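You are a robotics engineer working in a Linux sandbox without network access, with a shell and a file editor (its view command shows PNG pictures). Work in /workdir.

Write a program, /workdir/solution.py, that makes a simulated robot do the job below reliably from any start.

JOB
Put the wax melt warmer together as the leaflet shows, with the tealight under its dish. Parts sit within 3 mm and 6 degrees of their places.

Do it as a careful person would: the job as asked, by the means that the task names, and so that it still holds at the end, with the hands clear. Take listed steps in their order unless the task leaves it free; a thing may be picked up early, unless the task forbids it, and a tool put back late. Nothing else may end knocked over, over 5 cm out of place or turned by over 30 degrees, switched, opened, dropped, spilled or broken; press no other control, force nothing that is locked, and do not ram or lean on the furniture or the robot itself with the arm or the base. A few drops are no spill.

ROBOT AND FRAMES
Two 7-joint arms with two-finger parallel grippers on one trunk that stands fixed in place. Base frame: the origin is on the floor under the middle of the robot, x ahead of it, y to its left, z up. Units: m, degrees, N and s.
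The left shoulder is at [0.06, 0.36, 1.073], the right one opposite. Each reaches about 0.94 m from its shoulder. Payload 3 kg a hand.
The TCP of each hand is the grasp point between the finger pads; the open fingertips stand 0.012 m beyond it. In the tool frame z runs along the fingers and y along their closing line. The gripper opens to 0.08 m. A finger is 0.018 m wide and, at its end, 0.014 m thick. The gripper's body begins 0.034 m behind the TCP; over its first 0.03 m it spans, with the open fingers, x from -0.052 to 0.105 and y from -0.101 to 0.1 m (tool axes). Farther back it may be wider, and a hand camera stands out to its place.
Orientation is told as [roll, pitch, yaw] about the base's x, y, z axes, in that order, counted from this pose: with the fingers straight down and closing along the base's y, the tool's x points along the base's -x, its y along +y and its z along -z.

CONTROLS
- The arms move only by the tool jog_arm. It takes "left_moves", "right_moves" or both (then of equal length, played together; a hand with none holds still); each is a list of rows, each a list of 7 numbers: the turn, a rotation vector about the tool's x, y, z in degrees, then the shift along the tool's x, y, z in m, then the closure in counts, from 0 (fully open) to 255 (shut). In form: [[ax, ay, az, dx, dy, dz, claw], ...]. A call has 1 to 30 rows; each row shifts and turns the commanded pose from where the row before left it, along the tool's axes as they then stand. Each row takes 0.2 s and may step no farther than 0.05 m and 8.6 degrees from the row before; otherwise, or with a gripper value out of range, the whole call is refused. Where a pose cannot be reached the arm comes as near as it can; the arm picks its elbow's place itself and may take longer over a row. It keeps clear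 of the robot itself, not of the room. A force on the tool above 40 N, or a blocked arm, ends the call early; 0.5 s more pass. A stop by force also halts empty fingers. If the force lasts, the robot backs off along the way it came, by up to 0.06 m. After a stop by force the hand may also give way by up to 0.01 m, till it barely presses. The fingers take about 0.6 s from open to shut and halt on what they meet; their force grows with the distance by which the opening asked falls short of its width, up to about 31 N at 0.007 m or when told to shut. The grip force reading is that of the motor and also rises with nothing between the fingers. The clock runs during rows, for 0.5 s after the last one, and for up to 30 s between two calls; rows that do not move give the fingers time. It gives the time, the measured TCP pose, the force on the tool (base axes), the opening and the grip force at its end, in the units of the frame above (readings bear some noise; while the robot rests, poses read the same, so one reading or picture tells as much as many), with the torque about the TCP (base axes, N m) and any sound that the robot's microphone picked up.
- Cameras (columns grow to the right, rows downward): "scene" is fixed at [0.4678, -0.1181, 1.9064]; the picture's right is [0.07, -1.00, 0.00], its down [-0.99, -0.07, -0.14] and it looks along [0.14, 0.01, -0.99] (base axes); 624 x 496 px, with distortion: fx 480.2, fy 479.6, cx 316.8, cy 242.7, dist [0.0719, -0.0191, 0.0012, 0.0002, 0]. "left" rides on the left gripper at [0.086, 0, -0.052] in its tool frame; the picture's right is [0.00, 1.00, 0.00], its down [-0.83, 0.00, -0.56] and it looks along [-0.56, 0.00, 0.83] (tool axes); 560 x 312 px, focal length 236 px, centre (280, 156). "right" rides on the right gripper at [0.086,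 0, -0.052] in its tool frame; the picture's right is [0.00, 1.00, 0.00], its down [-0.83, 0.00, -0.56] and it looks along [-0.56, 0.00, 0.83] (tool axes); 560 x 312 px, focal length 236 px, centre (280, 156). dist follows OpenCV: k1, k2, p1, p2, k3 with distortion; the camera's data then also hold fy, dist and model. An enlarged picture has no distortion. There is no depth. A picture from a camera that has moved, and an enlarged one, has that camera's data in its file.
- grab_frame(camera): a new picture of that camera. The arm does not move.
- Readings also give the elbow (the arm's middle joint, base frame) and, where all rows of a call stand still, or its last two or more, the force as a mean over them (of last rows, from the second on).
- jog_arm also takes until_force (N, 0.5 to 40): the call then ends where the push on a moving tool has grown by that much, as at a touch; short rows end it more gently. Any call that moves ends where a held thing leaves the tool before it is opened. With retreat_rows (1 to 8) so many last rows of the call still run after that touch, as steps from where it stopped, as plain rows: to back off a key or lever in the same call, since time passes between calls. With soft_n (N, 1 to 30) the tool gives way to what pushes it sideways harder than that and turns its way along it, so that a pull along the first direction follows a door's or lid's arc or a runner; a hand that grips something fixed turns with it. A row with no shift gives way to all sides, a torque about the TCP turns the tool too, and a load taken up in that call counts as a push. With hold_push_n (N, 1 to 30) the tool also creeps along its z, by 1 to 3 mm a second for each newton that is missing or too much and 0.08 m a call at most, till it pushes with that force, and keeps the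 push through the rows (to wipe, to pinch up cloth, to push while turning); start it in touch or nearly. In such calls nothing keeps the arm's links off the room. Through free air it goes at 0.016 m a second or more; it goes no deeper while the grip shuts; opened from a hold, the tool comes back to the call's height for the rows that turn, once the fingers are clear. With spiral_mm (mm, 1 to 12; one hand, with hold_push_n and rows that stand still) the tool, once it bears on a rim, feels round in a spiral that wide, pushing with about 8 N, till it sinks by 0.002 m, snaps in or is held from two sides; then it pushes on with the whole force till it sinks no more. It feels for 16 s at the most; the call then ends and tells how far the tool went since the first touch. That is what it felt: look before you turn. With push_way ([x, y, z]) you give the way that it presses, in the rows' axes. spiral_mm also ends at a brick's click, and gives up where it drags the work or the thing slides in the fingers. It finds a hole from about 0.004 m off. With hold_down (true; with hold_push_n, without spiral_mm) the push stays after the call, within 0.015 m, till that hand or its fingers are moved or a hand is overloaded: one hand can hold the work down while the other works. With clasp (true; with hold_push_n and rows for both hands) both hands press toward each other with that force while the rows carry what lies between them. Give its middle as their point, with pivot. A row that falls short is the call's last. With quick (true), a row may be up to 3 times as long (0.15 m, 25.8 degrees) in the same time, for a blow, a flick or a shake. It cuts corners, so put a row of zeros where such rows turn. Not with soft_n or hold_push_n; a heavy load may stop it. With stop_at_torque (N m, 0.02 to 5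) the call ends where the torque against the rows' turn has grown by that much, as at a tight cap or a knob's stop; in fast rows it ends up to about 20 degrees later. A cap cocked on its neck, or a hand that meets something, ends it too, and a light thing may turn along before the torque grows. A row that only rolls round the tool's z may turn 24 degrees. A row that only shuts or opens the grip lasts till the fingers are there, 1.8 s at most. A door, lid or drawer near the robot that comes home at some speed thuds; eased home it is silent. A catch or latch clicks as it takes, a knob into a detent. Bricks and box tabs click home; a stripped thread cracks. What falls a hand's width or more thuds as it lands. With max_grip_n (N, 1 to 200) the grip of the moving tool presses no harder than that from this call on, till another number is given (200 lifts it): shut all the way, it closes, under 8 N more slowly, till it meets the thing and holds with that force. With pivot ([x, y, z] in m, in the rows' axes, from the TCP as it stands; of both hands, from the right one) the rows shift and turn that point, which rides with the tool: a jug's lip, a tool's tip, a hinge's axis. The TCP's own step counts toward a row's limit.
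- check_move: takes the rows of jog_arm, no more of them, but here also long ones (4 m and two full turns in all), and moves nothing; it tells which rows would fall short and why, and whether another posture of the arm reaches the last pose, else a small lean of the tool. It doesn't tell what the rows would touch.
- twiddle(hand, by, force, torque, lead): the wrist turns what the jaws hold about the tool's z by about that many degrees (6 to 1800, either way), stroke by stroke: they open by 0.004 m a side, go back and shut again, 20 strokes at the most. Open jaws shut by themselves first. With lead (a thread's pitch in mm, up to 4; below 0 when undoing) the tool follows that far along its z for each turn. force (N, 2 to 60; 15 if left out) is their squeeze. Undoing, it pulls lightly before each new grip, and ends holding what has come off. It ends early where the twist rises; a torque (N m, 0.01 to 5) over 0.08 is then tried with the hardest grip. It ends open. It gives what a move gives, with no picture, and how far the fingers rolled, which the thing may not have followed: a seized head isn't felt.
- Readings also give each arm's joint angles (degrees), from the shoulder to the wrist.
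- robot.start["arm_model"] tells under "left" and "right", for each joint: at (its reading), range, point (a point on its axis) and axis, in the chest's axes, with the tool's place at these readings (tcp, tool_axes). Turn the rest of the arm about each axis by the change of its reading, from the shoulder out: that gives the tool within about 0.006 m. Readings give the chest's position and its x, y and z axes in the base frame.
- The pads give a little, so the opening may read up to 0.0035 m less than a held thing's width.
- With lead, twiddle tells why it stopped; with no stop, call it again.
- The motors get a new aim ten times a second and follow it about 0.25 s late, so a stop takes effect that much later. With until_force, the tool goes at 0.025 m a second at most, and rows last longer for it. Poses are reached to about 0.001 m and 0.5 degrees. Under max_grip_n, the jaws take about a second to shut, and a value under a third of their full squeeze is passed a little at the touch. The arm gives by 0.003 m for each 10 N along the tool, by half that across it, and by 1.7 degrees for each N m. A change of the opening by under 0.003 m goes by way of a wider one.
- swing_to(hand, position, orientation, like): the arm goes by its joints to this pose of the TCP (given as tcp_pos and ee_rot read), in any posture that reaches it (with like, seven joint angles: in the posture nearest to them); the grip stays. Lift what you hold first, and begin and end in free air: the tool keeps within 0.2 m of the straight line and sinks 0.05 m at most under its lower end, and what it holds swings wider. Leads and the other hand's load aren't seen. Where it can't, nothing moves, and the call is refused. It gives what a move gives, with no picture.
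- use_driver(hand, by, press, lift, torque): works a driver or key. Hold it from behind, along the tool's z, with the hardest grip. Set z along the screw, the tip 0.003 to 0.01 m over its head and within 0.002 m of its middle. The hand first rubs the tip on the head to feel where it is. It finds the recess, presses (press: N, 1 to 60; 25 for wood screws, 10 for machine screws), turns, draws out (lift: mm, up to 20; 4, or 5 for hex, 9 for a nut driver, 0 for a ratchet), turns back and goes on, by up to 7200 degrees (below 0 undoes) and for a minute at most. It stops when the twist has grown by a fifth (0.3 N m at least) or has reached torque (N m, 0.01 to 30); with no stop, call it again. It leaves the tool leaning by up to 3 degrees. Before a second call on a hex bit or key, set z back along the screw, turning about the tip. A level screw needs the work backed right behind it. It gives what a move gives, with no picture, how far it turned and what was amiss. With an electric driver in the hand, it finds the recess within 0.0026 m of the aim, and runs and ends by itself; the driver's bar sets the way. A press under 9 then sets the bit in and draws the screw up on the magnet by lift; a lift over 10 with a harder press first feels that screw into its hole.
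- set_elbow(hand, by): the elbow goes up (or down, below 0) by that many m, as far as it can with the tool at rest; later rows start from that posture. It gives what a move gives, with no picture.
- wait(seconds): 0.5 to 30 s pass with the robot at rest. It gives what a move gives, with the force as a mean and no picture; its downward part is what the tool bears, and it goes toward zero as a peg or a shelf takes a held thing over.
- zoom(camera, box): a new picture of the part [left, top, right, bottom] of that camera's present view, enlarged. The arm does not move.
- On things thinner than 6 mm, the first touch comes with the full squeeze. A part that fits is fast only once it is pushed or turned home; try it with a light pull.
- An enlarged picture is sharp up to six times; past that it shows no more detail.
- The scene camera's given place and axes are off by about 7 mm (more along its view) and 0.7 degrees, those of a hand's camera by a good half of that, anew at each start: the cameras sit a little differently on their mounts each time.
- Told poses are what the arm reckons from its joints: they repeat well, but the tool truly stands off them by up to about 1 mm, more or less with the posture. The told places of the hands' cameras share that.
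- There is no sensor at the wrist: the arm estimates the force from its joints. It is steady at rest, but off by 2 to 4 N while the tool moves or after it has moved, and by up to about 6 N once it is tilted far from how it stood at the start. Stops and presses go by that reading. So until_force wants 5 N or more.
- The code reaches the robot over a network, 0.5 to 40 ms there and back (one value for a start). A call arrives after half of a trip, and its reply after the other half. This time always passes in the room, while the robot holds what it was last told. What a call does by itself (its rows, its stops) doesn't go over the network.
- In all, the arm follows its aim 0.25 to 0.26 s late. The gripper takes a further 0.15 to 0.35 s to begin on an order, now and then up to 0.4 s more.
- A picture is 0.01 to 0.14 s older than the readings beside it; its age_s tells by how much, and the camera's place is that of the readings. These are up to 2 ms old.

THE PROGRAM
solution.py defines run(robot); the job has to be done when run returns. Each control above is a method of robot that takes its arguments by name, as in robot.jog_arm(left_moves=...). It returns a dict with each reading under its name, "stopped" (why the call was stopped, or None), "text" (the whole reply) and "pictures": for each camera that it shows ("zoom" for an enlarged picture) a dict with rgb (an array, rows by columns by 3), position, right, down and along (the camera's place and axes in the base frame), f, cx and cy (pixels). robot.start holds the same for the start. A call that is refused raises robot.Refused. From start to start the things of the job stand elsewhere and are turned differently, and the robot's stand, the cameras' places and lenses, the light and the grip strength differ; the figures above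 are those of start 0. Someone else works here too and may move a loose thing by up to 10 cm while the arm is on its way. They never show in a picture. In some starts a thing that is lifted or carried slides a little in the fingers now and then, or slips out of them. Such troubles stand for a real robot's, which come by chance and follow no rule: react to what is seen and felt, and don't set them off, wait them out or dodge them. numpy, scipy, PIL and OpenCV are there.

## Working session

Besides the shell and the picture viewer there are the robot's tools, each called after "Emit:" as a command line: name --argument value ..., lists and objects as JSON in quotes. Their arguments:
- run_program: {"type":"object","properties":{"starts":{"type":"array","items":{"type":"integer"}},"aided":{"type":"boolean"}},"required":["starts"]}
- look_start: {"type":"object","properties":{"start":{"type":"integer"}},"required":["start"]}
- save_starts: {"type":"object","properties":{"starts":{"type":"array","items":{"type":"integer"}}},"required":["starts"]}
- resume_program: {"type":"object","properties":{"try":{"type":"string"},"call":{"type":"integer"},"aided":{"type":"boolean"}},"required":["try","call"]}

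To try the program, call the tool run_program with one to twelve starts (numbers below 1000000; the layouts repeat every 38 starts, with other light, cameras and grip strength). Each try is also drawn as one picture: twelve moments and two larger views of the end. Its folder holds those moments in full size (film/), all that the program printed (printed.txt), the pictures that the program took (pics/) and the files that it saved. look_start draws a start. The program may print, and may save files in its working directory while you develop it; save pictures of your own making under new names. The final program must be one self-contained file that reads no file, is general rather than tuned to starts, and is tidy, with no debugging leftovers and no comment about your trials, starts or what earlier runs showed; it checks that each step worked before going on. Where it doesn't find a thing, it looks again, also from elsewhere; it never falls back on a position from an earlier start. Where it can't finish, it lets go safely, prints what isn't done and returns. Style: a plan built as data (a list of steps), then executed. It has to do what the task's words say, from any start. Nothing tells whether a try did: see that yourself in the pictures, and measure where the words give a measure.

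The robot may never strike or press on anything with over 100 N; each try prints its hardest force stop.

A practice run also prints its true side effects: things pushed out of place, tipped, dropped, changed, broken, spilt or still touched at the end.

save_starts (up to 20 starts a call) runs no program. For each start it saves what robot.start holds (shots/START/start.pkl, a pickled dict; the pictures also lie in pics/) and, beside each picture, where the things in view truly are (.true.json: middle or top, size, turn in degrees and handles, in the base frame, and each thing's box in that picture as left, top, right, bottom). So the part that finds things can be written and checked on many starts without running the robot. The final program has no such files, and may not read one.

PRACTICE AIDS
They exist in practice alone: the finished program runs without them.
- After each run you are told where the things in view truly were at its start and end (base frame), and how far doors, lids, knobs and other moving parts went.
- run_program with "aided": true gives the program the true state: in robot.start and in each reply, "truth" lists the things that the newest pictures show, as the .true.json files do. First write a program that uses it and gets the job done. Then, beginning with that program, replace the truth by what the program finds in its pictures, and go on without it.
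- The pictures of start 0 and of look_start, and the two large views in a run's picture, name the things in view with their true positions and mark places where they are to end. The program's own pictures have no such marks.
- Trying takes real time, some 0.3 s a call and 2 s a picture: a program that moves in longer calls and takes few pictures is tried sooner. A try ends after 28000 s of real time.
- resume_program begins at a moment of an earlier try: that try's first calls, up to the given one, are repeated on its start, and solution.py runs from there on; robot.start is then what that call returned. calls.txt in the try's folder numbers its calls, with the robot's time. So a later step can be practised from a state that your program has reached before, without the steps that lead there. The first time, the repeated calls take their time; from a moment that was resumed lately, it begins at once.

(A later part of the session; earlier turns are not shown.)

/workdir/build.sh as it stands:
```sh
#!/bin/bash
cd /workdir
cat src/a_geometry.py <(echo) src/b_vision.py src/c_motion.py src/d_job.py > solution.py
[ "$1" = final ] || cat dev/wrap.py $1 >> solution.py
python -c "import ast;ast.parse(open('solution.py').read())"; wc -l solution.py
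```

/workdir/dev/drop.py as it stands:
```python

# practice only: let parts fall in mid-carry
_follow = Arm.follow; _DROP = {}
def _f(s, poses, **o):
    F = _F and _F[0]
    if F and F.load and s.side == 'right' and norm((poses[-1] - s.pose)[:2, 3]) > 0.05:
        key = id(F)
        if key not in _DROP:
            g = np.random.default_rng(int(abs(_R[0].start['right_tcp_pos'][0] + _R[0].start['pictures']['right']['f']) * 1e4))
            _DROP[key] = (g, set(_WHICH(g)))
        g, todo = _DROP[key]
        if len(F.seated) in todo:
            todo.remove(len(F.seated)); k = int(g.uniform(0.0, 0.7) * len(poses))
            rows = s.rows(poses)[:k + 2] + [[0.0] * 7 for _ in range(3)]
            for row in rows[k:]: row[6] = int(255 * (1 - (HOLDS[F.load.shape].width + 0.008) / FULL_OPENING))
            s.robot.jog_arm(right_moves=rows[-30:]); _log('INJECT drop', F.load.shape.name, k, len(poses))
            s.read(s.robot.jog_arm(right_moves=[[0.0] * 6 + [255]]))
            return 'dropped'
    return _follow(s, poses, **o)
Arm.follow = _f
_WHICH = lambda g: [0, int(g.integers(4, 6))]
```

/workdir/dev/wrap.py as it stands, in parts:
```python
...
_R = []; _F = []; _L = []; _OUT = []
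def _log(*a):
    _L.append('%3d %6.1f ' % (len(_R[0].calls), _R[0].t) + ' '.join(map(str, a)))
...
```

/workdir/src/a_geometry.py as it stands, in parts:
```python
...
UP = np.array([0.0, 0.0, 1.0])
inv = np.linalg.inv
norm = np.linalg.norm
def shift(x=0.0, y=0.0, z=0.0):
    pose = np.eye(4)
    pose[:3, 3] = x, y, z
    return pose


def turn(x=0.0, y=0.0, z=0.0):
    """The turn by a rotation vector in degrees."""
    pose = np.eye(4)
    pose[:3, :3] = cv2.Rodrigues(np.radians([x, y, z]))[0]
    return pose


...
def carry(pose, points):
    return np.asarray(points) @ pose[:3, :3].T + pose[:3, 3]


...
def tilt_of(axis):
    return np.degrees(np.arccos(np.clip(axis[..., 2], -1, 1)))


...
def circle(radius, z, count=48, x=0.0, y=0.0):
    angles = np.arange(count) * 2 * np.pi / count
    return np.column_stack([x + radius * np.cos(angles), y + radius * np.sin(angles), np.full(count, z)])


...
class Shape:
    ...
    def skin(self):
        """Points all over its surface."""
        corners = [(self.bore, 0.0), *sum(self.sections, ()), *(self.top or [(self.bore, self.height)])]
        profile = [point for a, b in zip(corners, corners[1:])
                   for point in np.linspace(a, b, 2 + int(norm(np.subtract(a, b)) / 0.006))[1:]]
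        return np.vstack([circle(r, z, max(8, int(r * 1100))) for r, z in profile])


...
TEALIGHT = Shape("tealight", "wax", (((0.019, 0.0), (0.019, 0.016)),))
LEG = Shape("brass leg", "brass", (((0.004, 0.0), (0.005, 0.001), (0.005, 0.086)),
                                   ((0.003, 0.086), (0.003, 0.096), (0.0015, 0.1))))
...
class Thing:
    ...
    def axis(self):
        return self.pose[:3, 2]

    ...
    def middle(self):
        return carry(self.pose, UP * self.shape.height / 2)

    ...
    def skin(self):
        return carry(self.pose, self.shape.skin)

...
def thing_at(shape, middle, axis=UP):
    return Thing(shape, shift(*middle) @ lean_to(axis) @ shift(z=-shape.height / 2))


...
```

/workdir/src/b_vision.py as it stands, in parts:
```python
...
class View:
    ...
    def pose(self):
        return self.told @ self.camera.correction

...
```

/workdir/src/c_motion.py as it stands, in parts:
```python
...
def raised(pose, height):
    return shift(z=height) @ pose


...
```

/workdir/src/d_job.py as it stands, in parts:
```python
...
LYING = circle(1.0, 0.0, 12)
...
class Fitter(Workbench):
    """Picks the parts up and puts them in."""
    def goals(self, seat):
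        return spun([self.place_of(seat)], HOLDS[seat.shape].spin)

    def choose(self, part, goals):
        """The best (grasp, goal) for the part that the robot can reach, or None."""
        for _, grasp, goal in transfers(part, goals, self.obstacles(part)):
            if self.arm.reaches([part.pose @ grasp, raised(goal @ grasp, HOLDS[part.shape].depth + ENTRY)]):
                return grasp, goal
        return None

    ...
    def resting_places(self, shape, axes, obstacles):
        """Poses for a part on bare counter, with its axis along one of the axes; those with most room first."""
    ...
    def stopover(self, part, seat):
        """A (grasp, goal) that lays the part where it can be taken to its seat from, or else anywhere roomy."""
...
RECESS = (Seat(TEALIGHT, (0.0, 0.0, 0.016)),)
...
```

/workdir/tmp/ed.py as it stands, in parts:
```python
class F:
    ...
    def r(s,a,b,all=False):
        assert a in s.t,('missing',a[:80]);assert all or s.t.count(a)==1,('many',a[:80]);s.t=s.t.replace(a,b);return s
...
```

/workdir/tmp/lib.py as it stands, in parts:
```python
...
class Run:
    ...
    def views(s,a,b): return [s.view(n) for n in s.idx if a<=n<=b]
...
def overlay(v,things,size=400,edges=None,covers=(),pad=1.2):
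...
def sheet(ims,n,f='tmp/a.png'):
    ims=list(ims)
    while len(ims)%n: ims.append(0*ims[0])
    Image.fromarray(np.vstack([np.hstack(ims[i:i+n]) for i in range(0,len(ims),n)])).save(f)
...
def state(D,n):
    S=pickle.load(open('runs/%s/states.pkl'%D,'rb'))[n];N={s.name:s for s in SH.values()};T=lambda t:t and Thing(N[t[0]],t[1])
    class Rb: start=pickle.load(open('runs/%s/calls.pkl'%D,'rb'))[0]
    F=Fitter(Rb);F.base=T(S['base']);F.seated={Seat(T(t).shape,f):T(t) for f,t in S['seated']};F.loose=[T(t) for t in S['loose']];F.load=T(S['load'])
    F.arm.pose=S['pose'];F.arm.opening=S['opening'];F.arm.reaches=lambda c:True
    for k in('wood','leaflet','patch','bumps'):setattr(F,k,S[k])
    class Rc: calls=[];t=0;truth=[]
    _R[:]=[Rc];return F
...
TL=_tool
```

```bash
cd /workdir && grep -E "PRINT|examine|choose|stopover|pick|measure_load|lower|MOVED" runs/026_start135/log.txt | cut -c1-200 | sed -n 1,50p; echo; grep -E "examine|choose|stopover|MOVED" runs/026_start131/log.txt | cut -c1-200 | tail -32 | head -12
```

```text
 37   66.9 examine (0.5s) tealight@[ 768 -506  922] t0.6/0 e[-0.5 -0.2  0.6] | t0.93 t0.95 t0.95 t0.92 t1.00
 38   66.9 choose (1.0s) [ 768.5 -506.2  929.9] yaw21 tilt1 s0.640 -> [ 697.7 -240.3  945.1] yaw16 tilt0 s0.566 | 
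 44   75.2 lower (0.0s) [ 767.2 -506.6  929.9] yaw21 tilt0 s0.639 | 
 46   78.2 pick (0.1s) tealight@[ 768 -506  922] t0.6/0 e[-0.8 -0.2  0.6] off[-1.1 -0.3 -0. ] open 0.0367 | t1.00
 49   81.9 measure_load (0.2s) tealight@[ 769 -506  978] t0.7/0 e[-0.5 -0.3  0.7] slid [0. 0. 0.]  TRUE slid [0.2 0.2 0.1 0. ] | t0.94 t0.94 t0.94
 51   90.3 PRINT Setback: dropped
 52   91.3 PRINT Setback: the tealight has slipped out of the fingers
 58  101.2   TRUTH MOVED white tealight [0.769, -0.506, 0.977] -125.0 -> [0.722, -0.321, 0.929] -160.0 90
 97  197.2 examine (0.3s) tealight@[ 720 -319  930] t102.6/90 e[-2.3  2.3  1.1] | t0.39 t0.73 t0.75 t0.78 t0.76
 97  197.2 choose (0.0s) None | 
 98  197.2 choose (0.2s) [ 720.2 -319.6  937.7] yaw-62 tilt7 s0.588 -> [ 754.9 -515.8  936.5] yaw-0 tilt6 s0.607 | 
 98  197.2 stopover (3.7s) True | 
106  215.0 lower (0.0s) [ 721.  -320.2  938.1] yaw-62 tilt7 s0.589 | 
108  218.0 pick (0.1s) tealight@[ 721 -319  930] t102.6/90 e[-1.4  2.   1.1] off[-0.1  0.   0.2] open 0.038 | t0.73
111  220.8 measure_load (0.1s) tealight@[ 720 -319  969] t102.6/90 e[-0.7  1.6  1.4] slid [0. 0. 0.]  TRUE slid [ 0.6 -0.4  0.4  0. ] | t0.57 t0.59 t0.81
113  227.8 lower (0.0s) [ 755.3 -515.9  938.3] yaw-0 tilt6 s0.606 foot [ 225.8 -165.    20.6] | 
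121  236.6   TRUTH MOVED white tealight [0.721, -0.321, 0.968] -160.0 -> [0.761, -0.516, 0.929] -97.0 90
124  241.9 examine (0.4s) tealight@[ 761 -517  928] t92.0/90 e[ 0.2 -1.2 -0.7] | t0.01 t0.92 t0.92 t0.86 t0.98
124  241.9 choose (0.0s) None | 
125  241.9 choose (0.3s) [ 762.3 -517.3  935.9] yaw-7 tilt4 s0.651 -> [ 696.5 -375.8  936.4] yaw-0 tilt2 s0.561 | 
125  241.9 stopover (6.7s) True | 
131  258.3 lower (0.0s) [ 762.9 -517.4  935.4] yaw-7 tilt4 s0.651 | 
133  261.5 pick (0.1s) tealight@[ 762 -517  928] t92.0/90 e[ 0.7 -1.2 -0.7] off[ 0.  -0.1 -0.3] open 0.0367 | t0.84
136  264.0 measure_load (0.1s) tealight@[ 761 -517  952] t92.0/90 e[ 1.4 -0.4 -0.7] slid [0. 0. 0.]  TRUE slid [ 0.6 -0.9  0.   0. ] | t1.00 t1.00 t1.00
138  269.9 lower (0.0s) [ 696.9 -375.1  935.4] yaw-0 tilt2 s0.560 foot [  84.6 -105.6   18.3] | 
146  279.4   TRUTH MOVED white tealight [0.76, -0.517, 0.953] -97.0 -> [0.694, -0.375, 0.929] -90.0 90
149  284.7 examine (0.5s) tealight@[ 695 -376  928] t92.0/90 e[ 0.6 -0.6 -1. ] | t0.89 t0.00 t0.88 t0.81 t1.00
149  284.7 choose (0.1s) None | 
150  284.7 choose (0.5s) [ 695.7 -375.6  935.6] yaw-0 tilt4 s0.567 -> [ 696.5 -375.8  936.4] yaw-0 tilt2 s0.561 | 
150  284.7 stopover (7.6s) True | 
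156  301.8 lower (0.0s) [ 695.6 -375.7  935.3] yaw-0 tilt4 s0.567 | 
158  305.0 pick (0.1s) tealight@[ 695 -376  928] t92.0/90 e[ 1.  -0.6 -1. ] off[-0.5 -0.1 -0.4] open 0.0367 | t0.93
161  307.4 measure_load (0.1s) tealight@[ 695 -375  952] t92.0/90 e[ 1.6 -0.4 -0.4] slid [0. 0. 0.]  TRUE slid [ 0.6 -0.2  0.6  0. ] | t1.00 t1.00 t1.00
163  310.8 lower (0.0s) [ 696.7 -376.7  935.5] yaw-0 tilt2 s0.560 foot [  86.  -106.4   18.5] | 
171  320.0   TRUTH MOVED white tealight [0.693, -0.375, 0.952] -90.0 -> [0.696, -0.376, 0.929] -90.0 90
174  325.5 examine (0.5s) tealight@[ 696 -377  928] t91.9/90 e[ 0.1 -1.  -1. ] | t0.89 t0.00 t0.90 t0.83 t1.00
174  325.5 choose (0.0s) None | 
175  325.5 choose (0.5s) [ 697.3 -377.   935.6] yaw-0 tilt4 s0.569 -> [ 696.5 -375.8  936.4] yaw-0 tilt2 s0.561 | 
175  325.5 stopover (5.8s) True | 
184  343.6 lower (0.0s) [ 697.6 -377.7  935.4] yaw-1 tilt4 s0.569 | 
186  346.6 pick (0.1s) tealight@[ 696 -377  928] t91.9/90 e[ 0.4 -1.2 -1. ] off[ 0.  -0.4  0.3] open 0.037 | t0.96
189  349.0 measure_load (0.1s) tealight@[ 696 -377  952] t91.9/90 e[ 1.  -0.1 -0.3] slid [0. 0. 0.]  TRUE slid [ 0.5 -1.1  0.7 -1. ] | t1.00 t0.98 t0.98
191  352.5 lower (0.0s) [ 697.2 -376.   936.2] yaw-0 tilt2 s0.562 foot [  85.3 -105.8   18.5] | 
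199  362.3   TRUTH MOVED white tealight [0.695, -0.377, 0.952] -91.0 -> [0.694, -0.375, 0.929] -91.0 90
202  368.2 examine (0.4s) tealight@[ 695 -376  928] t92.2/90 e[ 1.1 -0.7 -0.5] | t0.01 t0.91 t0.91 t0.84 t1.00
202  368.2 choose (0.1s) None | 
203  368.2 choose (0.5s) [ 696.2 -375.7  936.1] yaw-1 tilt4 s0.569 -> [ 696.5 -375.8  936.4] yaw-0 tilt2 s0.561 | 
203  368.2 stopover (5.6s) True | 
209  383.4 lower (0.0s) [ 696.5 -375.1  935.7] yaw-1 tilt4 s0.570 | 
211  386.5 pick (0.1s) tealight@[ 695 -376  928] t92.2/90 e[ 1.4 -0.6 -0.5] off[ 0.   0.5 -0.7] open 0.0367 | t0.89

250  396.0 choose (0.1s) [809.1 -42.4 933.9] yaw77 tilt16 s0.694 -> [ 688.9 -138.8 1012.4] yaw23 tilt16 s0.537 | 
293  458.6 examine (0.4s) dish@[ 840 -461  925] t0.6/0 e[ 0.3  0.6 -0.8] | d0.86 d0.60 d0.86 d0.84 d0.89
294  458.6 choose (0.1s) [ 812.  -487.4  942.9] yaw-48 tilt1 s0.681 -> [ 711.6 -220.1 1026.9] yaw7 tilt0 s0.600 | 
318  499.4   TRUTH MOVED melt dish [0.839, -0.462, 1.054] -20.0 -> [0.777, -0.367, 0.926] 6.0 180
357  577.4 examine (0.5s) dish@[ 777 -367  924] t178.6/180 e[ 0.3  0.  -1.7] | d0.47 d0.78 d0.75 d0.77 d0.81
357  577.4 choose (0.0s) None | 
357  577.4 choose (0.0s) None | 
357  577.4 stopover (0.1s) False | 
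400  663.8 examine (0.5s) dish@[ 777 -367  924] t178.7/180 e[ 0.3 -0.1 -1.9] | d0.45 d0.76 d0.76 d0.71 d0.80
400  663.8 choose (0.0s) None | 
400  663.8 choose (0.0s) None | 
400  663.8 stopover (0.1s) False | 
```

```bash
cd /workdir && cat tmp/lib.py | head -80; cat tmp/ed.py
```

```text
import glob,sys,os,json
from PIL import Image
exec(compile(open('/workdir/solution.py').read() if '_Rec' in open('/workdir/solution.py').read() else open('/workdir/solution.py').read()+open('/workdir/dev/wrap.py').read(),'solution.py','exec'));P=builtins.print
SH=_SH
class Run:
    def __init__(s,D):
        s.D=D=D if '/' in D else 'runs/'+D;s.start,s.calls=pickle.load(open(D+'/calls.pkl','rb'))
        files=sorted(f for f in glob.glob(D+'/pics/*.png') if not os.path.basename(f).startswith('000'))
        s.idx=[i+1 for i,c in enumerate(s.calls) if c[0] in('grab_frame','zoom')];s.files=dict(zip(s.idx,files))
        s.cam=Camera();s.log=open(D+'/log.txt').read().split('\n');s.view(s.idx[0])
        for l in s.log:
            if ' calibrate ' in l:
                v=[float(x) for p in l.split('[')[1:3] for x in p.split(']')[0].split()];s.cam.offset=freedom(*v)
    def pic(s,n):
        p=dict(list(s.calls[n-1][2]['pictures'].values())[0]);p['rgb']=np.array(Image.open(s.files[n]).convert('RGB'));return p
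    def reading(s,n): return next(c[2] for c in s.calls[:n][::-1] if 'right_opening' in c[2])
    def view(s,n,held=None): return View(s.pic(n),s.cam,s.reading(n)['right_opening'],held)
    def views(s,a,b): return [s.view(n) for n in s.idx if a<=n<=b]
    def before(s,n,k): return [i for i in s.idx if i<=n][-k:]
    def truth(s,ns):
        T={}
        for n in ns:
            for t in s.calls[n-1][2].get('truth') or []: T[t['name'],tuple(np.round(t['centre'],2))]=t
        return list(T.values())
    def events(s,w): return [(int(l.split()[0]),l) for l in s.log if len(l.split())>2 and l.split()[2]==w]
    def surveys(s):
        out=[];cur=[]
        for n in s.idx+[None]:
            if n and s.calls[n-1][0]=='grab_frame' and s.reading(n)['right_tcp_pos'][2]>1.12: cur.append(n)
            else:
                if len(cur)>=3: out.append(cur)
                cur=[]
        return out
def mk(t): return Thing(SH[t['name']],shift(*t['centre'][:2],t['foot_top_z'][0])@turn(z=t['yaw']+90))
def overlay(v,things,size=400,edges=None,covers=(),pad=1.2):
    E=edges if edges is not None else [e for t in things for e in outline(t,v)]
    r=match_edges(v,E,.0015,covers,things and things[0]);uv=v.project(r[:,:3])
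    al=v.project(np.vstack([e[0] for e in E])).clip(0,[560,312]);c=(al.min(0)+al.max(0))/2;k=size/(np.ptp(al,axis=0).max()*pad)
    M=np.array([[k,0,size/2-k*c[0]],[0,k,size/2-k*c[1]]]);im=cv2.warpAffine((255*((v.rgb-6).clip(0,255)/255)**.7).astype('u1'),M,(size,size),flags=cv2.INTER_CUBIC)
    for (u,w),m,s in zip(uv,r[:,6],r[:,7]):
        col=(255,0,255) if np.isnan(m) else (0,255,0) if abs(m)<max(.0005,.5*s) else (255,0,0) if m>0 else (0,80,255)
        cv2.circle(im,(int(16*(k*u+M[0,2])),int(16*(k*w+M[1,2]))),20,col,-1,cv2.LINE_AA,4)
    return im
def rgb(v): return (v.rgb-6).clip(0,255).astype('u1')
def tone(v,*n): return np.dstack([(v.tones[k]*255).astype('u1') for k in (n*3)[:3]])
def sheet(ims,n,f='tmp/a.png'):
    ims=list(ims)
    while len(ims)%n: ims.append(0*ims[0])
    Image.fromarray(np.vstack([np.hstack(ims[i:i+n]) for i in range(0,len(ims),n)])).save(f)
class Replay:
    class Refused(Exception): pass
    def __init__(s,r): s.r=r;s.start=r.start;s.n=0
    def __getattr__(s,name):
        def call(**k):
            c=s.r.calls[s.n];s.n+=1
            assert c[0]==name,('diverged',s.n,c[0],name)
            if isinstance(c[2],str): raise s.Refused(c[2])
            q=dict(c[2])
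            if s.n in s.r.files: q['pictures']={list(q['pictures'])[0]:s.r.pic(s.n)}
            return q
        return call
def replay(D):
    run(Replay(Run(D)),False);return _L
def state(D,n):
    S=pickle.load(open('runs/%s/states.pkl'%D,'rb'))[n];N={s.name:s for s in SH.values()};T=lambda t:t and Thing(N[t[0]],t[1])
    class Rb: start=pickle.load(open('runs/%s/calls.pkl'%D,'rb'))[0]
    F=Fitter(Rb);F.base=T(S['base']);F.seated={Seat(T(t).shape,f):T(t) for f,t in S['seated']};F.loose=[T(t) for t in S['loose']];F.load=T(S['load'])
    F.arm.pose=S['pose'];F.arm.opening=S['opening'];F.arm.reaches=lambda c:True
    for k in('wood','leaflet','patch','bumps'):setattr(F,k,S[k])
    class Rc: calls=[];t=0;truth=[]
    _R[:]=[Rc];return F
def plot(F,extra=(),k=700):
    im=np.full((int(.6*k),int(.8*k),3),255,'u1');px=lambda p:(int((.15-p[1])*k),int((1.05-p[0])*k))
    for p in F.obstacles().points: cv2.circle(im,px(p),0,(0,0,0))
    for t in F.things:
        if t.shape is LEG: cv2.circle(im,px(carry(t.pose,UP*.1)),3,(255,0,0),-1)
    for p in extra: cv2.circle(im,px(p),2,(0,0,255),-1)
    return im
TL=_tool
class F:
    def __init__(s,n): s.n='/workdir/'+n;s.t=open(s.n).read()
    def r(s,a,b,all=False):
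        assert a in s.t,('missing',a[:80]);assert all or s.t.count(a)==1,('many',a[:80]);s.t=s.t.replace(a,b);return s
    def between(s,a,z,b):
        i=s.t.index(a);j=s.t.index(z,i+1) if z else len(s.t);s.t=s.t[:i]+b+s.t[j:];return s
    def __enter__(s): return s
    def __exit__(s,e,*k):
        if e is None: open(s.n,'w').write(s.t)
A,B,C,D,W='src/a_geometry.py','src/b_vision.py','src/c_motion.py','src/d_job.py','dev/wrap.py'
```

```bash
cd /workdir && cat > tmp/e.py <<'E'
from ed import *
with F(D) as f:
    f.r('''LYING = circle(1.0, 0.0, 12)
''','''LYING = circle(1.0, 0.0, 12)        # axes of a part on its side
LEANING = circle(0.5, 0.866, 12)    # let go with one of these axes, a flat part settles upright
''')
    f.r('''        on_its_side = part.shape is LEG or part.axis[2] < 0.3
        places = self.resting_places(part.shape, LYING if on_its_side else [UP], obstacles)
''','''        tilt = tilt_of(part.axis)
        axes = LYING if part.shape is LEG or tilt > 125 else LEANING if tilt > 55 else [UP]
        places = self.resting_places(part.shape, axes, obstacles)
''')
E
python tmp/e.py && ./build.sh && cat > tmp/x.py <<'E'
from lib import *
F=state('026_start135',278)
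t=[t for t in F.loose if t.shape is TEALIGHT][0]
m=t.middle.copy()
for tilt in (90,102,164,180):
  for way in range(0,360,60):
    ax=(turn(z=way)@turn(y=tilt))[:3,2]
    t.pose=thing_at(TEALIGHT,m,ax).level_pose; t.pose=raised(t.pose,F.counter-t.skin[:,2].min())
    t0=time.time();w=F.choose(t,F.goals(RECESS[0]));d=bool(w)
    w=w or F.stopover(t,RECESS[0])
    P(tilt,way,d,w and (TL(t.pose@w[0]),TL(w[1]@w[0]),round(tilt_of(w[1][:3,2]))),round(time.time()-t0,1))
E
python tmp/x.py
```

```text
1641 solution.py
90 0 False ('[ 696.5 -376.4  938. ] yaw180 tilt18 s0.623', '[ 668.9 -490.7  933.5] yaw140 tilt43 s0.442', 30) 8.4
90 60 False ('[ 695.2 -372.7  938.8] yaw60 tilt34 s0.619', '[ 657.5 -410.8  934.2] yaw23 tilt33 s0.459', 30) 5.2
90 120 False ('[ 691.  -372.7  938.8] yaw120 tilt34 s0.494', '[ 657.5 -410.8  934.2] yaw23 tilt33 s0.459', 30) 5.1
90 180 False ('[ 689.8 -376.4  938. ] yaw0 tilt18 s0.484', '[ 668.9 -490.7  933.5] yaw140 tilt43 s0.442', 30) 6.0
90 240 False ('[ 691.  -380.   938.8] yaw60 tilt34 s0.500', '[ 657.5 -450.8  934.2] yaw157 tilt33 s0.444', 30) 5.1
90 300 False ('[ 693.1 -381.3  938.3] yaw-55 tilt37 s0.584', '[ 657.7 -410.7  934.2] yaw23 tilt33 s0.459', 30) 6.4
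102 0 False ('[ 696.4 -378.7  938.3] yaw180 tilt27 s0.641', '[ 666.4 -461.9  932. ] yaw-60 tilt50 s0.656', 30) 6.7
102 60 False None 1.4
102 120 False ('[ 687.9 -372.4  938.5] yaw117 tilt48 s0.447', '[ 657.6 -410.7  934.2] yaw23 tilt33 s0.459', 30) 3.9
102 180 False ('[ 689.9 -378.7  938.3] yaw0 tilt27 s0.476', '[ 666.4 -461.9  932. ] yaw-60 tilt50 s0.656', 30) 4.4
102 240 False ('[ 691.4 -379.4  939.1] yaw60 tilt30 s0.504', '[ 667.8 -490.   932.1] yaw140 tilt43 s0.441', 30) 3.1
102 300 False ('[ 694.  -383.   938.5] yaw-57 tilt48 s0.610', '[ 657.6 -410.7  934.2] yaw23 tilt33 s0.459', 30) 3.7
164 0 False None 1.2
164 60 False None 1.2
164 120 False ('[ 693.  -377.2  932.5] yaw-47 tilt29 s0.474', '[ 677.7 -504.1  930.8] yaw-60 tilt46 s0.673', 90) 7.0
164 180 False ('[ 694.1 -377.4  932.5] yaw27 tilt31 s0.479', '[ 677.7 -504.1  930.7] yaw-60 tilt46 s0.673', 90) 5.0
164 240 False ('[ 692.9 -376.9  928.7] yaw60 tilt28 s0.507', '[ 675.7 -500.6  930.9] yaw-60 tilt46 s0.670', 90) 5.1
164 300 False ('[ 692.3 -376.1  932.5] yaw107 tilt29 s0.572', '[ 677.7 -504.1  930.8] yaw-60 tilt46 s0.673', 90) 7.5
180 0 False None 1.4
180 60 False None 1.4
180 120 False None 1.4
180 180 False None 1.4
180 240 False None 1.4
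180 300 False None 1.5
```

```bash
cd /workdir && grep -h "TRUTH MOVED" runs/0*/log.txt | awk '{print $5,$6,$NF}' | sort | uniq -c | sort -k2,2 -k4n
```

```text
      6 carrier ring 0
      1 carrier ring 8
      2 leg rack 0
     14 melt dish 0
      1 melt dish 15
      1 melt dish 31
      1 melt dish 34
      2 melt dish 35
      1 melt dish 180
      4 ring rest 0
      3 warmer base 0
     21 white tealight 0
      1 white tealight 44
      1 white tealight 45
      1 white tealight 46
      8 white tealight 90
```

```bash
cd /workdir && sed -i 's/LEANING = circle(0.5, 0.866, 12)   /LEANING = circle(0.6, 0.8, 12)     /' src/d_job.py && ./build.sh && sed -i 's/(90,102,164,180)/(78,90,102)/; s/range(0,360,60)/range(0,360,45)/' tmp/x.py && python tmp/x.py | cut -c1-130
```

```text
1641 solution.py
78 0 False ('[ 696.4 -376.4  940.4] yaw0 tilt22 s0.639', '[ 658.8 -408.2  937.3] yaw11 tilt22 s0.460', 37) 5.5
78 45 False ('[ 695.4 -374.1  940.4] yaw45 tilt22 s0.613', '[ 658.8 -408.2  937.3] yaw11 tilt22 s0.460', 37) 5.4
78 90 False ('[ 693.1 -372.9  940.8] yaw90 tilt30 s0.554', '[ 658.7 -408.3  937.8] yaw11 tilt15 s0.485', 37) 5.6
78 135 False ('[ 690.7 -373.9  940.8] yaw135 tilt30 s0.478', '[ 658.7 -408.3  937.8] yaw11 tilt15 s0.485', 37) 5.8
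78 180 False ('[ 689.6 -378.8  939.9] yaw-6 tilt26 s0.473', '[ 659.1 -403.4  937.3] yaw169 tilt22 s0.453', 37) 5.6
78 225 False ('[ 690.8 -378.7  940.4] yaw45 tilt22 s0.497', '[ 658.8 -403.3  937.3] yaw169 tilt22 s0.453', 37) 4.9
78 270 False ('[ 693.1 -379.8  940.8] yaw-90 tilt30 s0.560', '[ 658.7 -408.3  937.8] yaw11 tilt15 s0.485', 37) 5.5
78 315 False ('[ 695.4 -378.7  940.4] yaw-45 tilt22 s0.616', '[ 658.8 -408.2  937.3] yaw11 tilt22 s0.460', 37) 5.3
90 0 False ('[ 696.5 -376.4  938.5] yaw0 tilt26 s0.655', '[ 658.2 -410.6  935.4] yaw20 tilt35 s0.458', 37) 3.8
90 45 False ('[ 695.5 -374.   938.5] yaw45 tilt26 s0.624', '[ 658.2 -410.6  935.4] yaw20 tilt35 s0.458', 37) 3.3
90 90 False ('[ 693.1 -372.2  938.8] yaw90 tilt34 s0.556', '[ 657.7 -408.4  936.8] yaw11 tilt22 s0.459', 37) 3.3
90 135 False ('[ 690.2 -373.4  938.8] yaw135 tilt34 s0.470', '[ 657.7 -408.4  936.8] yaw11 tilt22 s0.459', 37) 3.4
90 180 False ('[ 689.5 -376.4  937.2] yaw0 tilt10 s0.510', '[ 670.2 -491.7  935.3] yaw142 tilt45 s0.442', 37) 5.3
90 225 False ('[ 690.2 -379.4  938.8] yaw45 tilt34 s0.474', '[ 657.7 -403.2  936.8] yaw169 tilt22 s0.452', 37) 4.4
90 270 False ('[ 693.1 -380.6  938.8] yaw-90 tilt34 s0.562', '[ 657.7 -408.4  936.8] yaw11 tilt22 s0.459', 37) 4.5
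90 315 False ('[ 694.4 -381.2  938.3] yaw-40 tilt37 s0.618', '[ 657.9 -408.3  936.7] yaw11 tilt22 s0.459', 37) 5.5
102 0 False ('[ 696.4 -378.7  938.3] yaw180 tilt27 s0.641', '[ 668.8 -490.7  934. ] yaw142 tilt45 s0.441', 37) 7.7
102 45 False None 2.0
102 90 False ('[ 693.1 -371.6  939.2] yaw90 tilt38 s0.557', '[ 657.7 -410.8  935. ] yaw20 tilt35 s0.457', 37) 6.1
102 135 False ('[ 689.7 -373.   939.2] yaw135 tilt38 s0.464', '[ 657.7 -410.8  935. ] yaw20 tilt35 s0.457', 37) 5.6
102 180 False ('[ 689.9 -378.7  938.3] yaw0 tilt27 s0.476', '[ 668.8 -490.7  934. ] yaw142 tilt45 s0.441', 37) 6.4
102 225 False ('[ 690.7 -378.8  939.1] yaw45 tilt30 s0.481', '[ 668.5 -490.4  934.3] yaw141 tilt37 s0.455', 37) 5.8
102 270 False ('[ 690.6 -382.5  938.5] yaw-87 tilt48 s0.522', '[ 657.8 -408.3  936.7] yaw11 tilt22 s0.459', 37) 5.8
102 315 False ('[ 695.4 -378.7  938.7] yaw135 tilt22 s0.616', '[ 668.7 -490.6  934. ] yaw142 tilt45 s0.441', 37) 8.2
```

```bash
cd /workdir && grep -n "LEANING" src/d_job.py && sed -i 's/^_WHICH = .*/_WHICH = lambda g: [0]/' dev/drop.py && ./build.sh dev/drop.py && ls runs | tail -3
```

```text
27:LEANING = circle(0.6, 0.8, 12)      # let go with one of these axes, a flat part settles upright
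388:        axes = LYING if part.shape is LEG or tilt > 125 else LEANING if tilt > 55 else [UP]
1662 solution.py
026_start192
026_start193
026_start194
```

Emit:
run_program --starts '[135,136]' --aided true

```text
start 135: the program ran to its end; ended at 619 s after 386 calls; force stops 0; side effects: none; picture: runs/027_start135/film.png
truly, at the start (base frame, m): warmer base middle [0.698, -0.24, 0.921], turned -14.0 degrees; white tealight middle [0.769, -0.506, 0.921], turned -125.0 degrees; brass leg middle [0.659, -0.014, 0.964], turned -99.0 degrees; brass leg middle [0.651, -0.064, 0.964], turned -99.0 degrees; brass leg middle [0.643, -0.113, 0.964], turned -99.0 degrees; carrier ring middle [0.794, -0.013, 0.928], turned -105.0 degrees; melt dish middle [0.802, -0.391, 0.926], turned 176.0 degrees; leg rack middle [0.651, -0.064, 0.923], turned -99.0 degrees; ring rest middle [0.794, -0.013, 0.917], turned -105.0 degrees
truly, at the end (base frame, m): warmer base middle [0.698, -0.24, 0.921], turned -14.0 degrees; white tealight middle [0.698, -0.239, 0.937], turned -106.0 degrees; brass leg middle [0.71, -0.191, 0.966], turned -144.0 degrees; brass leg middle [0.65, -0.254, 0.966], turned -128.0 degrees; brass leg middle [0.734, -0.274, 0.966], turned -138.0 degrees; carrier ring middle [0.698, -0.239, 1.006], turned -134.0 degrees; melt dish middle [0.697, -0.239, 1.01], turned -172.0 degrees; leg rack middle [0.651, -0.064, 0.923], turned -99.0 degrees
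tealight is no longer where it was | Setback: dropped | tealight has slipped out of the fingers

start 136: the program ran to its end; ended at 528 s after 332 calls; force stops 0; side effects: none; picture: runs/027_start136/film.png
truly, at the start (base frame, m): warmer base middle [0.711, -0.256, 0.921], turned 173.0 degrees; white tealight middle [0.846, -0.221, 0.921], turned -80.0 degrees; brass leg middle [0.682, -0.023, 0.964], turned -90.0 degrees; brass leg middle [0.682, -0.073, 0.964], turned -90.0 degrees; brass leg middle [0.682, -0.123, 0.964], turned -90.0 degrees; carrier ring middle [0.809, -0.018, 0.928], turned -94.0 degrees; melt dish middle [0.708, -0.471, 0.926], turned 136.0 degrees; leg rack middle [0.682, -0.073, 0.923], turned -90.0 degrees; ring rest middle [0.809, -0.018, 0.917], turned -94.0 degrees
truly, at the end (base frame, m): warmer base middle [0.711, -0.256, 0.921], turned 173.0 degrees; white tealight middle [0.711, -0.257, 0.937], turned -97.0 degrees; brass leg middle [0.671, -0.226, 0.966], turned -120.0 degrees; brass leg middle [0.757, -0.237, 0.966], turned -138.0 degrees; brass leg middle [0.705, -0.306, 0.966], turned -135.0 degrees; carrier ring middle [0.711, -0.257, 1.006], turned 172.0 degrees; melt dish middle [0.712, -0.256, 1.01], turned 155.0 degrees
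Setback: dropped | tealight has slipped out of the fingers
```

```bash
cd /workdir && ./build.sh; for s in 135 136; do grep -E "PRINT|examine.*teal|stopover|MOVED|pick.*teal" runs/027_start$s/log.txt | cut -c1-170; echo; done; sed -n 50,56p runs/026_start135/calls.txt | cut -c1-150
```

```text
1641 solution.py
 37   64.7 examine (0.6s) tealight@[ 769 -506  921] t0.1/0 e[-0.1 -0.4 -0. ] | t0.93 t0.96 t0.92 t0.88 t1.00
 43   72.9   TRUTH MOVED white tealight [0.769, -0.506, 0.921] -125.0 -> [0.716, -0.457, 0.921] -127.0 0
 43   72.9 pick (0.1s) tealight@[ 769 -506  921] t0.1/0 e[ 53.  -49.5  -0. ] off[ 0.1 -0.  40.1] open 0.0521 | t0.00
 43   72.9 PRINT Setback: the tealight is no longer where it was
 88  160.4 examine (0.4s) tealight@[ 716 -457  921] t0.7/0 e[ 0.1 -0.3  0.5] | t0.89 t0.96 t0.88 t1.00 t0.78
100  175.4 pick (0.1s) tealight@[ 716 -457  921] t0.7/0 e[-0.1 -0.3  0.5] off[-0.7  0.7 -0.3] open 0.0372 | t1.00
105  185.1 PRINT Setback: dropped
106  186.1 PRINT Setback: the tealight has slipped out of the fingers
112  196.0   TRUTH MOVED white tealight [0.717, -0.456, 0.961] -127.0 -> [0.711, -0.393, 0.921] -119.0 0
151  270.6 examine (0.4s) tealight@[ 711 -394  921] t0.6/0 e[ 0.1 -1.   0.3] | t0.93 t0.97 t0.94 t0.99 t0.86
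163  287.0 pick (0.1s) tealight@[ 711 -394  921] t0.6/0 e[ 0.1 -0.7  0.3] off[-0.2 -0.1 -0.2] open 0.037 | t1.00

 37   64.9 examine (0.5s) tealight@[ 846 -220  922] t0.7/0 e[0.5 0.5 1.1] | t0.97 t0.95 t0.96 t0.94 t0.97
 48   78.7 pick (0.1s) tealight@[ 847 -220  922] t0.7/0 e[0.7 1.  1.1] off[-0.7 -0.5 -0.4] open 0.0371 | t1.00
 53   86.6 PRINT Setback: dropped
 54   87.7 PRINT Setback: the tealight has slipped out of the fingers
 60   98.8   TRUTH MOVED white tealight [0.846, -0.221, 0.96] -80.0 -> [0.805, -0.234, 0.921] -84.0 0
 96  162.5 examine (0.5s) tealight@[ 806 -233  922] t1.1/0 e[0.6 0.9 0.8] | t0.97 t0.94 t0.97 t0.94 t1.00
106  176.4 pick (0.1s) tealight@[ 806 -233  922] t1.1/0 e[0.7 0.9 0.8] off[ 0.2  0.6 -0.6] open 0.0371 | t1.00

50 86.8 s jog_arm
51 90.3 s jog_arm
52 91.3 s wait
53 94.9 s jog_arm
54 98.1 s jog_arm
55 99.4 s jog_arm
56 100.2 s jog_arm
```

Emit:
resume_program --try "026_start135" --call 57 --aided true

```text
start 135: the program ran to its end; ended at 701 s after 367 calls; force stops 0; side effects: none; picture: runs/028_start135/film.png
truly, at the start (base frame, m): warmer base middle [0.698, -0.24, 0.921], turned -14.0 degrees; white tealight middle [0.769, -0.506, 0.921], turned -125.0 degrees; brass leg middle [0.659, -0.014, 0.964], turned -99.0 degrees; brass leg middle [0.651, -0.064, 0.964], turned -99.0 degrees; brass leg middle [0.643, -0.113, 0.964], turned -99.0 degrees; carrier ring middle [0.794, -0.013, 0.928], turned -105.0 degrees; melt dish middle [0.802, -0.391, 0.926], turned 176.0 degrees; leg rack middle [0.651, -0.064, 0.923], turned -99.0 degrees; ring rest middle [0.794, -0.013, 0.917], turned -105.0 degrees
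truly, at the end (base frame, m): warmer base middle [0.698, -0.24, 0.921], turned -14.0 degrees; white tealight middle [0.698, -0.24, 0.937], turned -103.0 degrees; brass leg middle [0.71, -0.191, 0.966], turned -138.0 degrees; brass leg middle [0.65, -0.253, 0.966], turned -122.0 degrees; brass leg middle [0.734, -0.274, 0.966], turned -145.0 degrees; carrier ring middle [0.698, -0.24, 1.006], turned -134.0 degrees; melt dish middle [0.698, -0.239, 1.01], turned -166.0 degrees; leg rack middle [0.651, -0.064, 0.923], turned -99.0 degrees
hand cannot get at the tealight | tealight is not where it was seen
```

```bash
cd /workdir && grep -E "PRINT|examine.*teal|stopover|MOVED|pick.*teal|choose|lower|measure_load" runs/028_start135/log.txt | cut -c1-180 | head -24
```

```text
 36  161.9 examine (0.3s) tealight@[ 906 -213  944] t89.4/90 e[184.1 107.5  14.7] | t0.02 t0.63 t0.61 t0.54 t0.70
 36  161.9 choose (0.0s) None | 
 36  161.9 choose (0.0s) None | 
 36  161.9 stopover (0.1s) False | 
 36  161.9 PRINT Setback: the hand cannot get at the tealight
 76  249.2 examine (0.3s) tealight@[ 720 -318  930] t103.3/90 e[-2.4  2.6  1.4] | t0.39 t0.75 t0.77 t0.78 t0.76
 76  249.2 choose (0.1s) None | 
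 77  249.2 choose (2.3s) [ 719.9 -319.   939. ] yaw118 tilt15 s0.603 -> [ 659.9 -408.5  934.1] yaw120 tilt51 s0.443 | 
 77  249.2 choose (0.2s) None | 
 77  249.2 choose (0.2s) None | 
 77  249.2 choose (0.1s) None | 
 77  249.2 choose (0.2s) None | 
 77  249.2 choose (0.1s) None | 
 77  249.2 choose (0.2s) None | 
 77  249.2 choose (0.1s) None | 
 77  249.2 choose (0.1s) None | 
 77  249.2 choose (0.1s) None | 
 77  249.2 choose (0.1s) None | 
 77  249.2 choose (0.1s) None | 
 77  249.2 choose (0.1s) None | 
 77  249.2 choose (0.1s) None | 
 77  249.2 choose (0.1s) None | 
 77  249.2 choose (0.1s) None | 
 77  249.2 choose (0.1s) None | 
```

```bash
cd /workdir && grep -E "PRINT|examine.*teal|stopover|MOVED|pick.*teal|lower|measure_load" runs/028_start135/log.txt | cut -c1-180 | sed -n 4,20p; cat > tmp/x.py <<'E'
from lib import *
R=Run('028_start135');F=state('028_start135',36)
t=[t for t in F.loose if t.shape is TEALIGHT][0]
P(carry(inv(F.leaflet),t.middle)*1e3,F.leaflet[:3,3]*1e3,t.axis*100, carry(inv(F.leaflet),t.skin)[:,2].min())
V=R.views(32,36);W=R.views(1,20)
sheet([overlay(v,[t],300,pad=2.5) for v in V+W[1:3]],4)
E
python tmp/x.py
```

```text
 76  249.2 examine (0.3s) tealight@[ 720 -318  930] t103.3/90 e[-2.4  2.6  1.4] | t0.39 t0.75 t0.77 t0.78 t0.76
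 77  249.2 stopover (9.1s) True | 
 86  273.0 lower (0.0s) [ 720.1 -318.8  939.7] yaw118 tilt15 s0.604 | 
 88  276.0 pick (0.1s) tealight@[ 719 -319  930] t103.3/90 e[-2.6  2.1  1.4] off[0.4 0.7 0.5] open 0.0382 | t0.59
 91  278.8 measure_load (0.1s) tealight@[ 720 -320  968] t93.0/90 e[-0.6  1.  -0.9] slid [ 2.2 -1.1  2.3]  TRUE slid [-0.4  0.3  0.1 -0. ] | t0.47 t0.23 t0.85
 93  285.8 lower (0.0s) [ 658.6 -405.6  926.6] yaw123 tilt41 s0.453 foot [  90.6 -146.9    2.6] | 
101  297.2   TRUTH MOVED white tealight [0.721, -0.321, 0.969] -160.0 -> [0.661, -0.413, 0.921] -114.0 0
104  302.5 examine (0.3s) tealight@[ 663 -417  923] t34.4/0 e[ 1.9 -3.8  2. ] | t0.18 t0.55 t0.19 t0.25 t0.12
104  302.5 PRINT Setback: the tealight is not where it was seen
134  356.2 examine (0.3s) tealight@[ 661 -413  922] t1.2/0 e[-0.1  0.   0.7] | t0.94 t0.94 t0.92 t0.99 t0.87
144  369.5 lower (0.0s) [ 660.7 -412.4  929.8] yaw3 tilt1 s0.523 | 
146  372.5 pick (0.1s) tealight@[ 661 -413  922] t1.2/0 e[-0.3 -0.1  0.7] off[ 0.   0.7 -0.2] open 0.0372 | t1.00
149  375.5 measure_load (0.1s) tealight@[ 660 -413  961] t1.2/0 e[-0.5 -1.2  0.3] slid [0. 0. 0.]  TRUE slid [-0.2  1.1 -0.4  0. ] | t0.66 t0.68 t0.67
152  380.6 measure_load (0.1s) tealight@[ 699 -240  961] t0.3/1 e[-0.1 -0.1  0.6] slid [-0.2  0.6 -0.2]  TRUE slid [-0.   0.6 -0.3 -0.1] | t0.84 t0.84 t0.86
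156  386.1 lower (0.0s) [ 697.2 -240.   945.6] yaw14 tilt0 s0.567 foot [-0.5 -0.3 16.9] | 
183  423.8 lower (0.0s) [ 644.1 -112.6  987.9] yaw48 tilt0 s0.560 | 
188  429.6 measure_load (0.3s) leg@[ 643 -114 1027] t0.3/0 e[ 0.1  0.3 -1.1] slid [0. 0. 0.]  TRUE slid [ 0.1 -0.9 -0.4  0. ] | l0.96 l1.00 l0.96 l0.96 l0.98 l0.96 l0.81 l0.96 l0.7
[ 32.3 142.7  10.9] [ 913. -357.  910.] [93.3 36.   1.1] -0.005837938788403996
```

View /workdir/tmp/a.png

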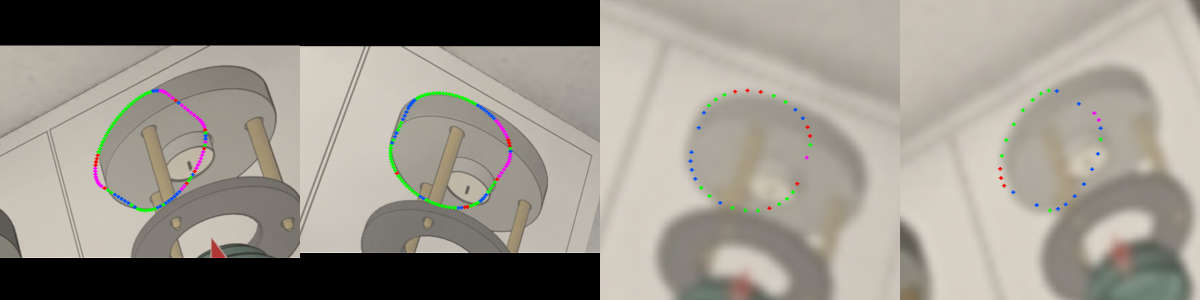

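```bash
cd /workdir && cat > dev/shove.py <<'E'

# practice only: falsify the believed place of the warmer just before a carry
_put_in = Fitter.put_in; _SHOVE = {}
def _p(s, seat, seats):
    g, todo = _SHOVE.setdefault(id(s), (lambda g: (g, {0, int(g.integers(1, 6))}))(np.random.default_rng(int(abs(_R[0].start['right_tcp_pos'][0] + _R[0].start['pictures']['right']['f']) * 1e4))))
    if len(s.seated) in todo:
        todo.remove(len(s.seated))
        others = np.vstack([s.wood] + [t.skin for t in s.loose])
        for _ in range(200):
            d = carry(turn(z=g.uniform(0, 360)), [g.uniform(0.02, 0.09), 0, 0]); m = s.base.middle + d
            if norm((others - m)[:, :2], axis=1).min() > 0.085 and 0.58 < m[0] < 0.8 and m[1] > -0.46: break
        M = shift(*m) @ turn(z=g.uniform(-12, 12)) @ shift(*-s.base.middle)
        for t in s.warmer: t.pose = M @ t.pose
        _log('INJECT shove', seat.shape.name, d * 1e3)
    return _put_in(s, seat, seats)
Fitter.put_in = _p
E
./build.sh dev/shove.py
```

```text
1657 solution.py
```

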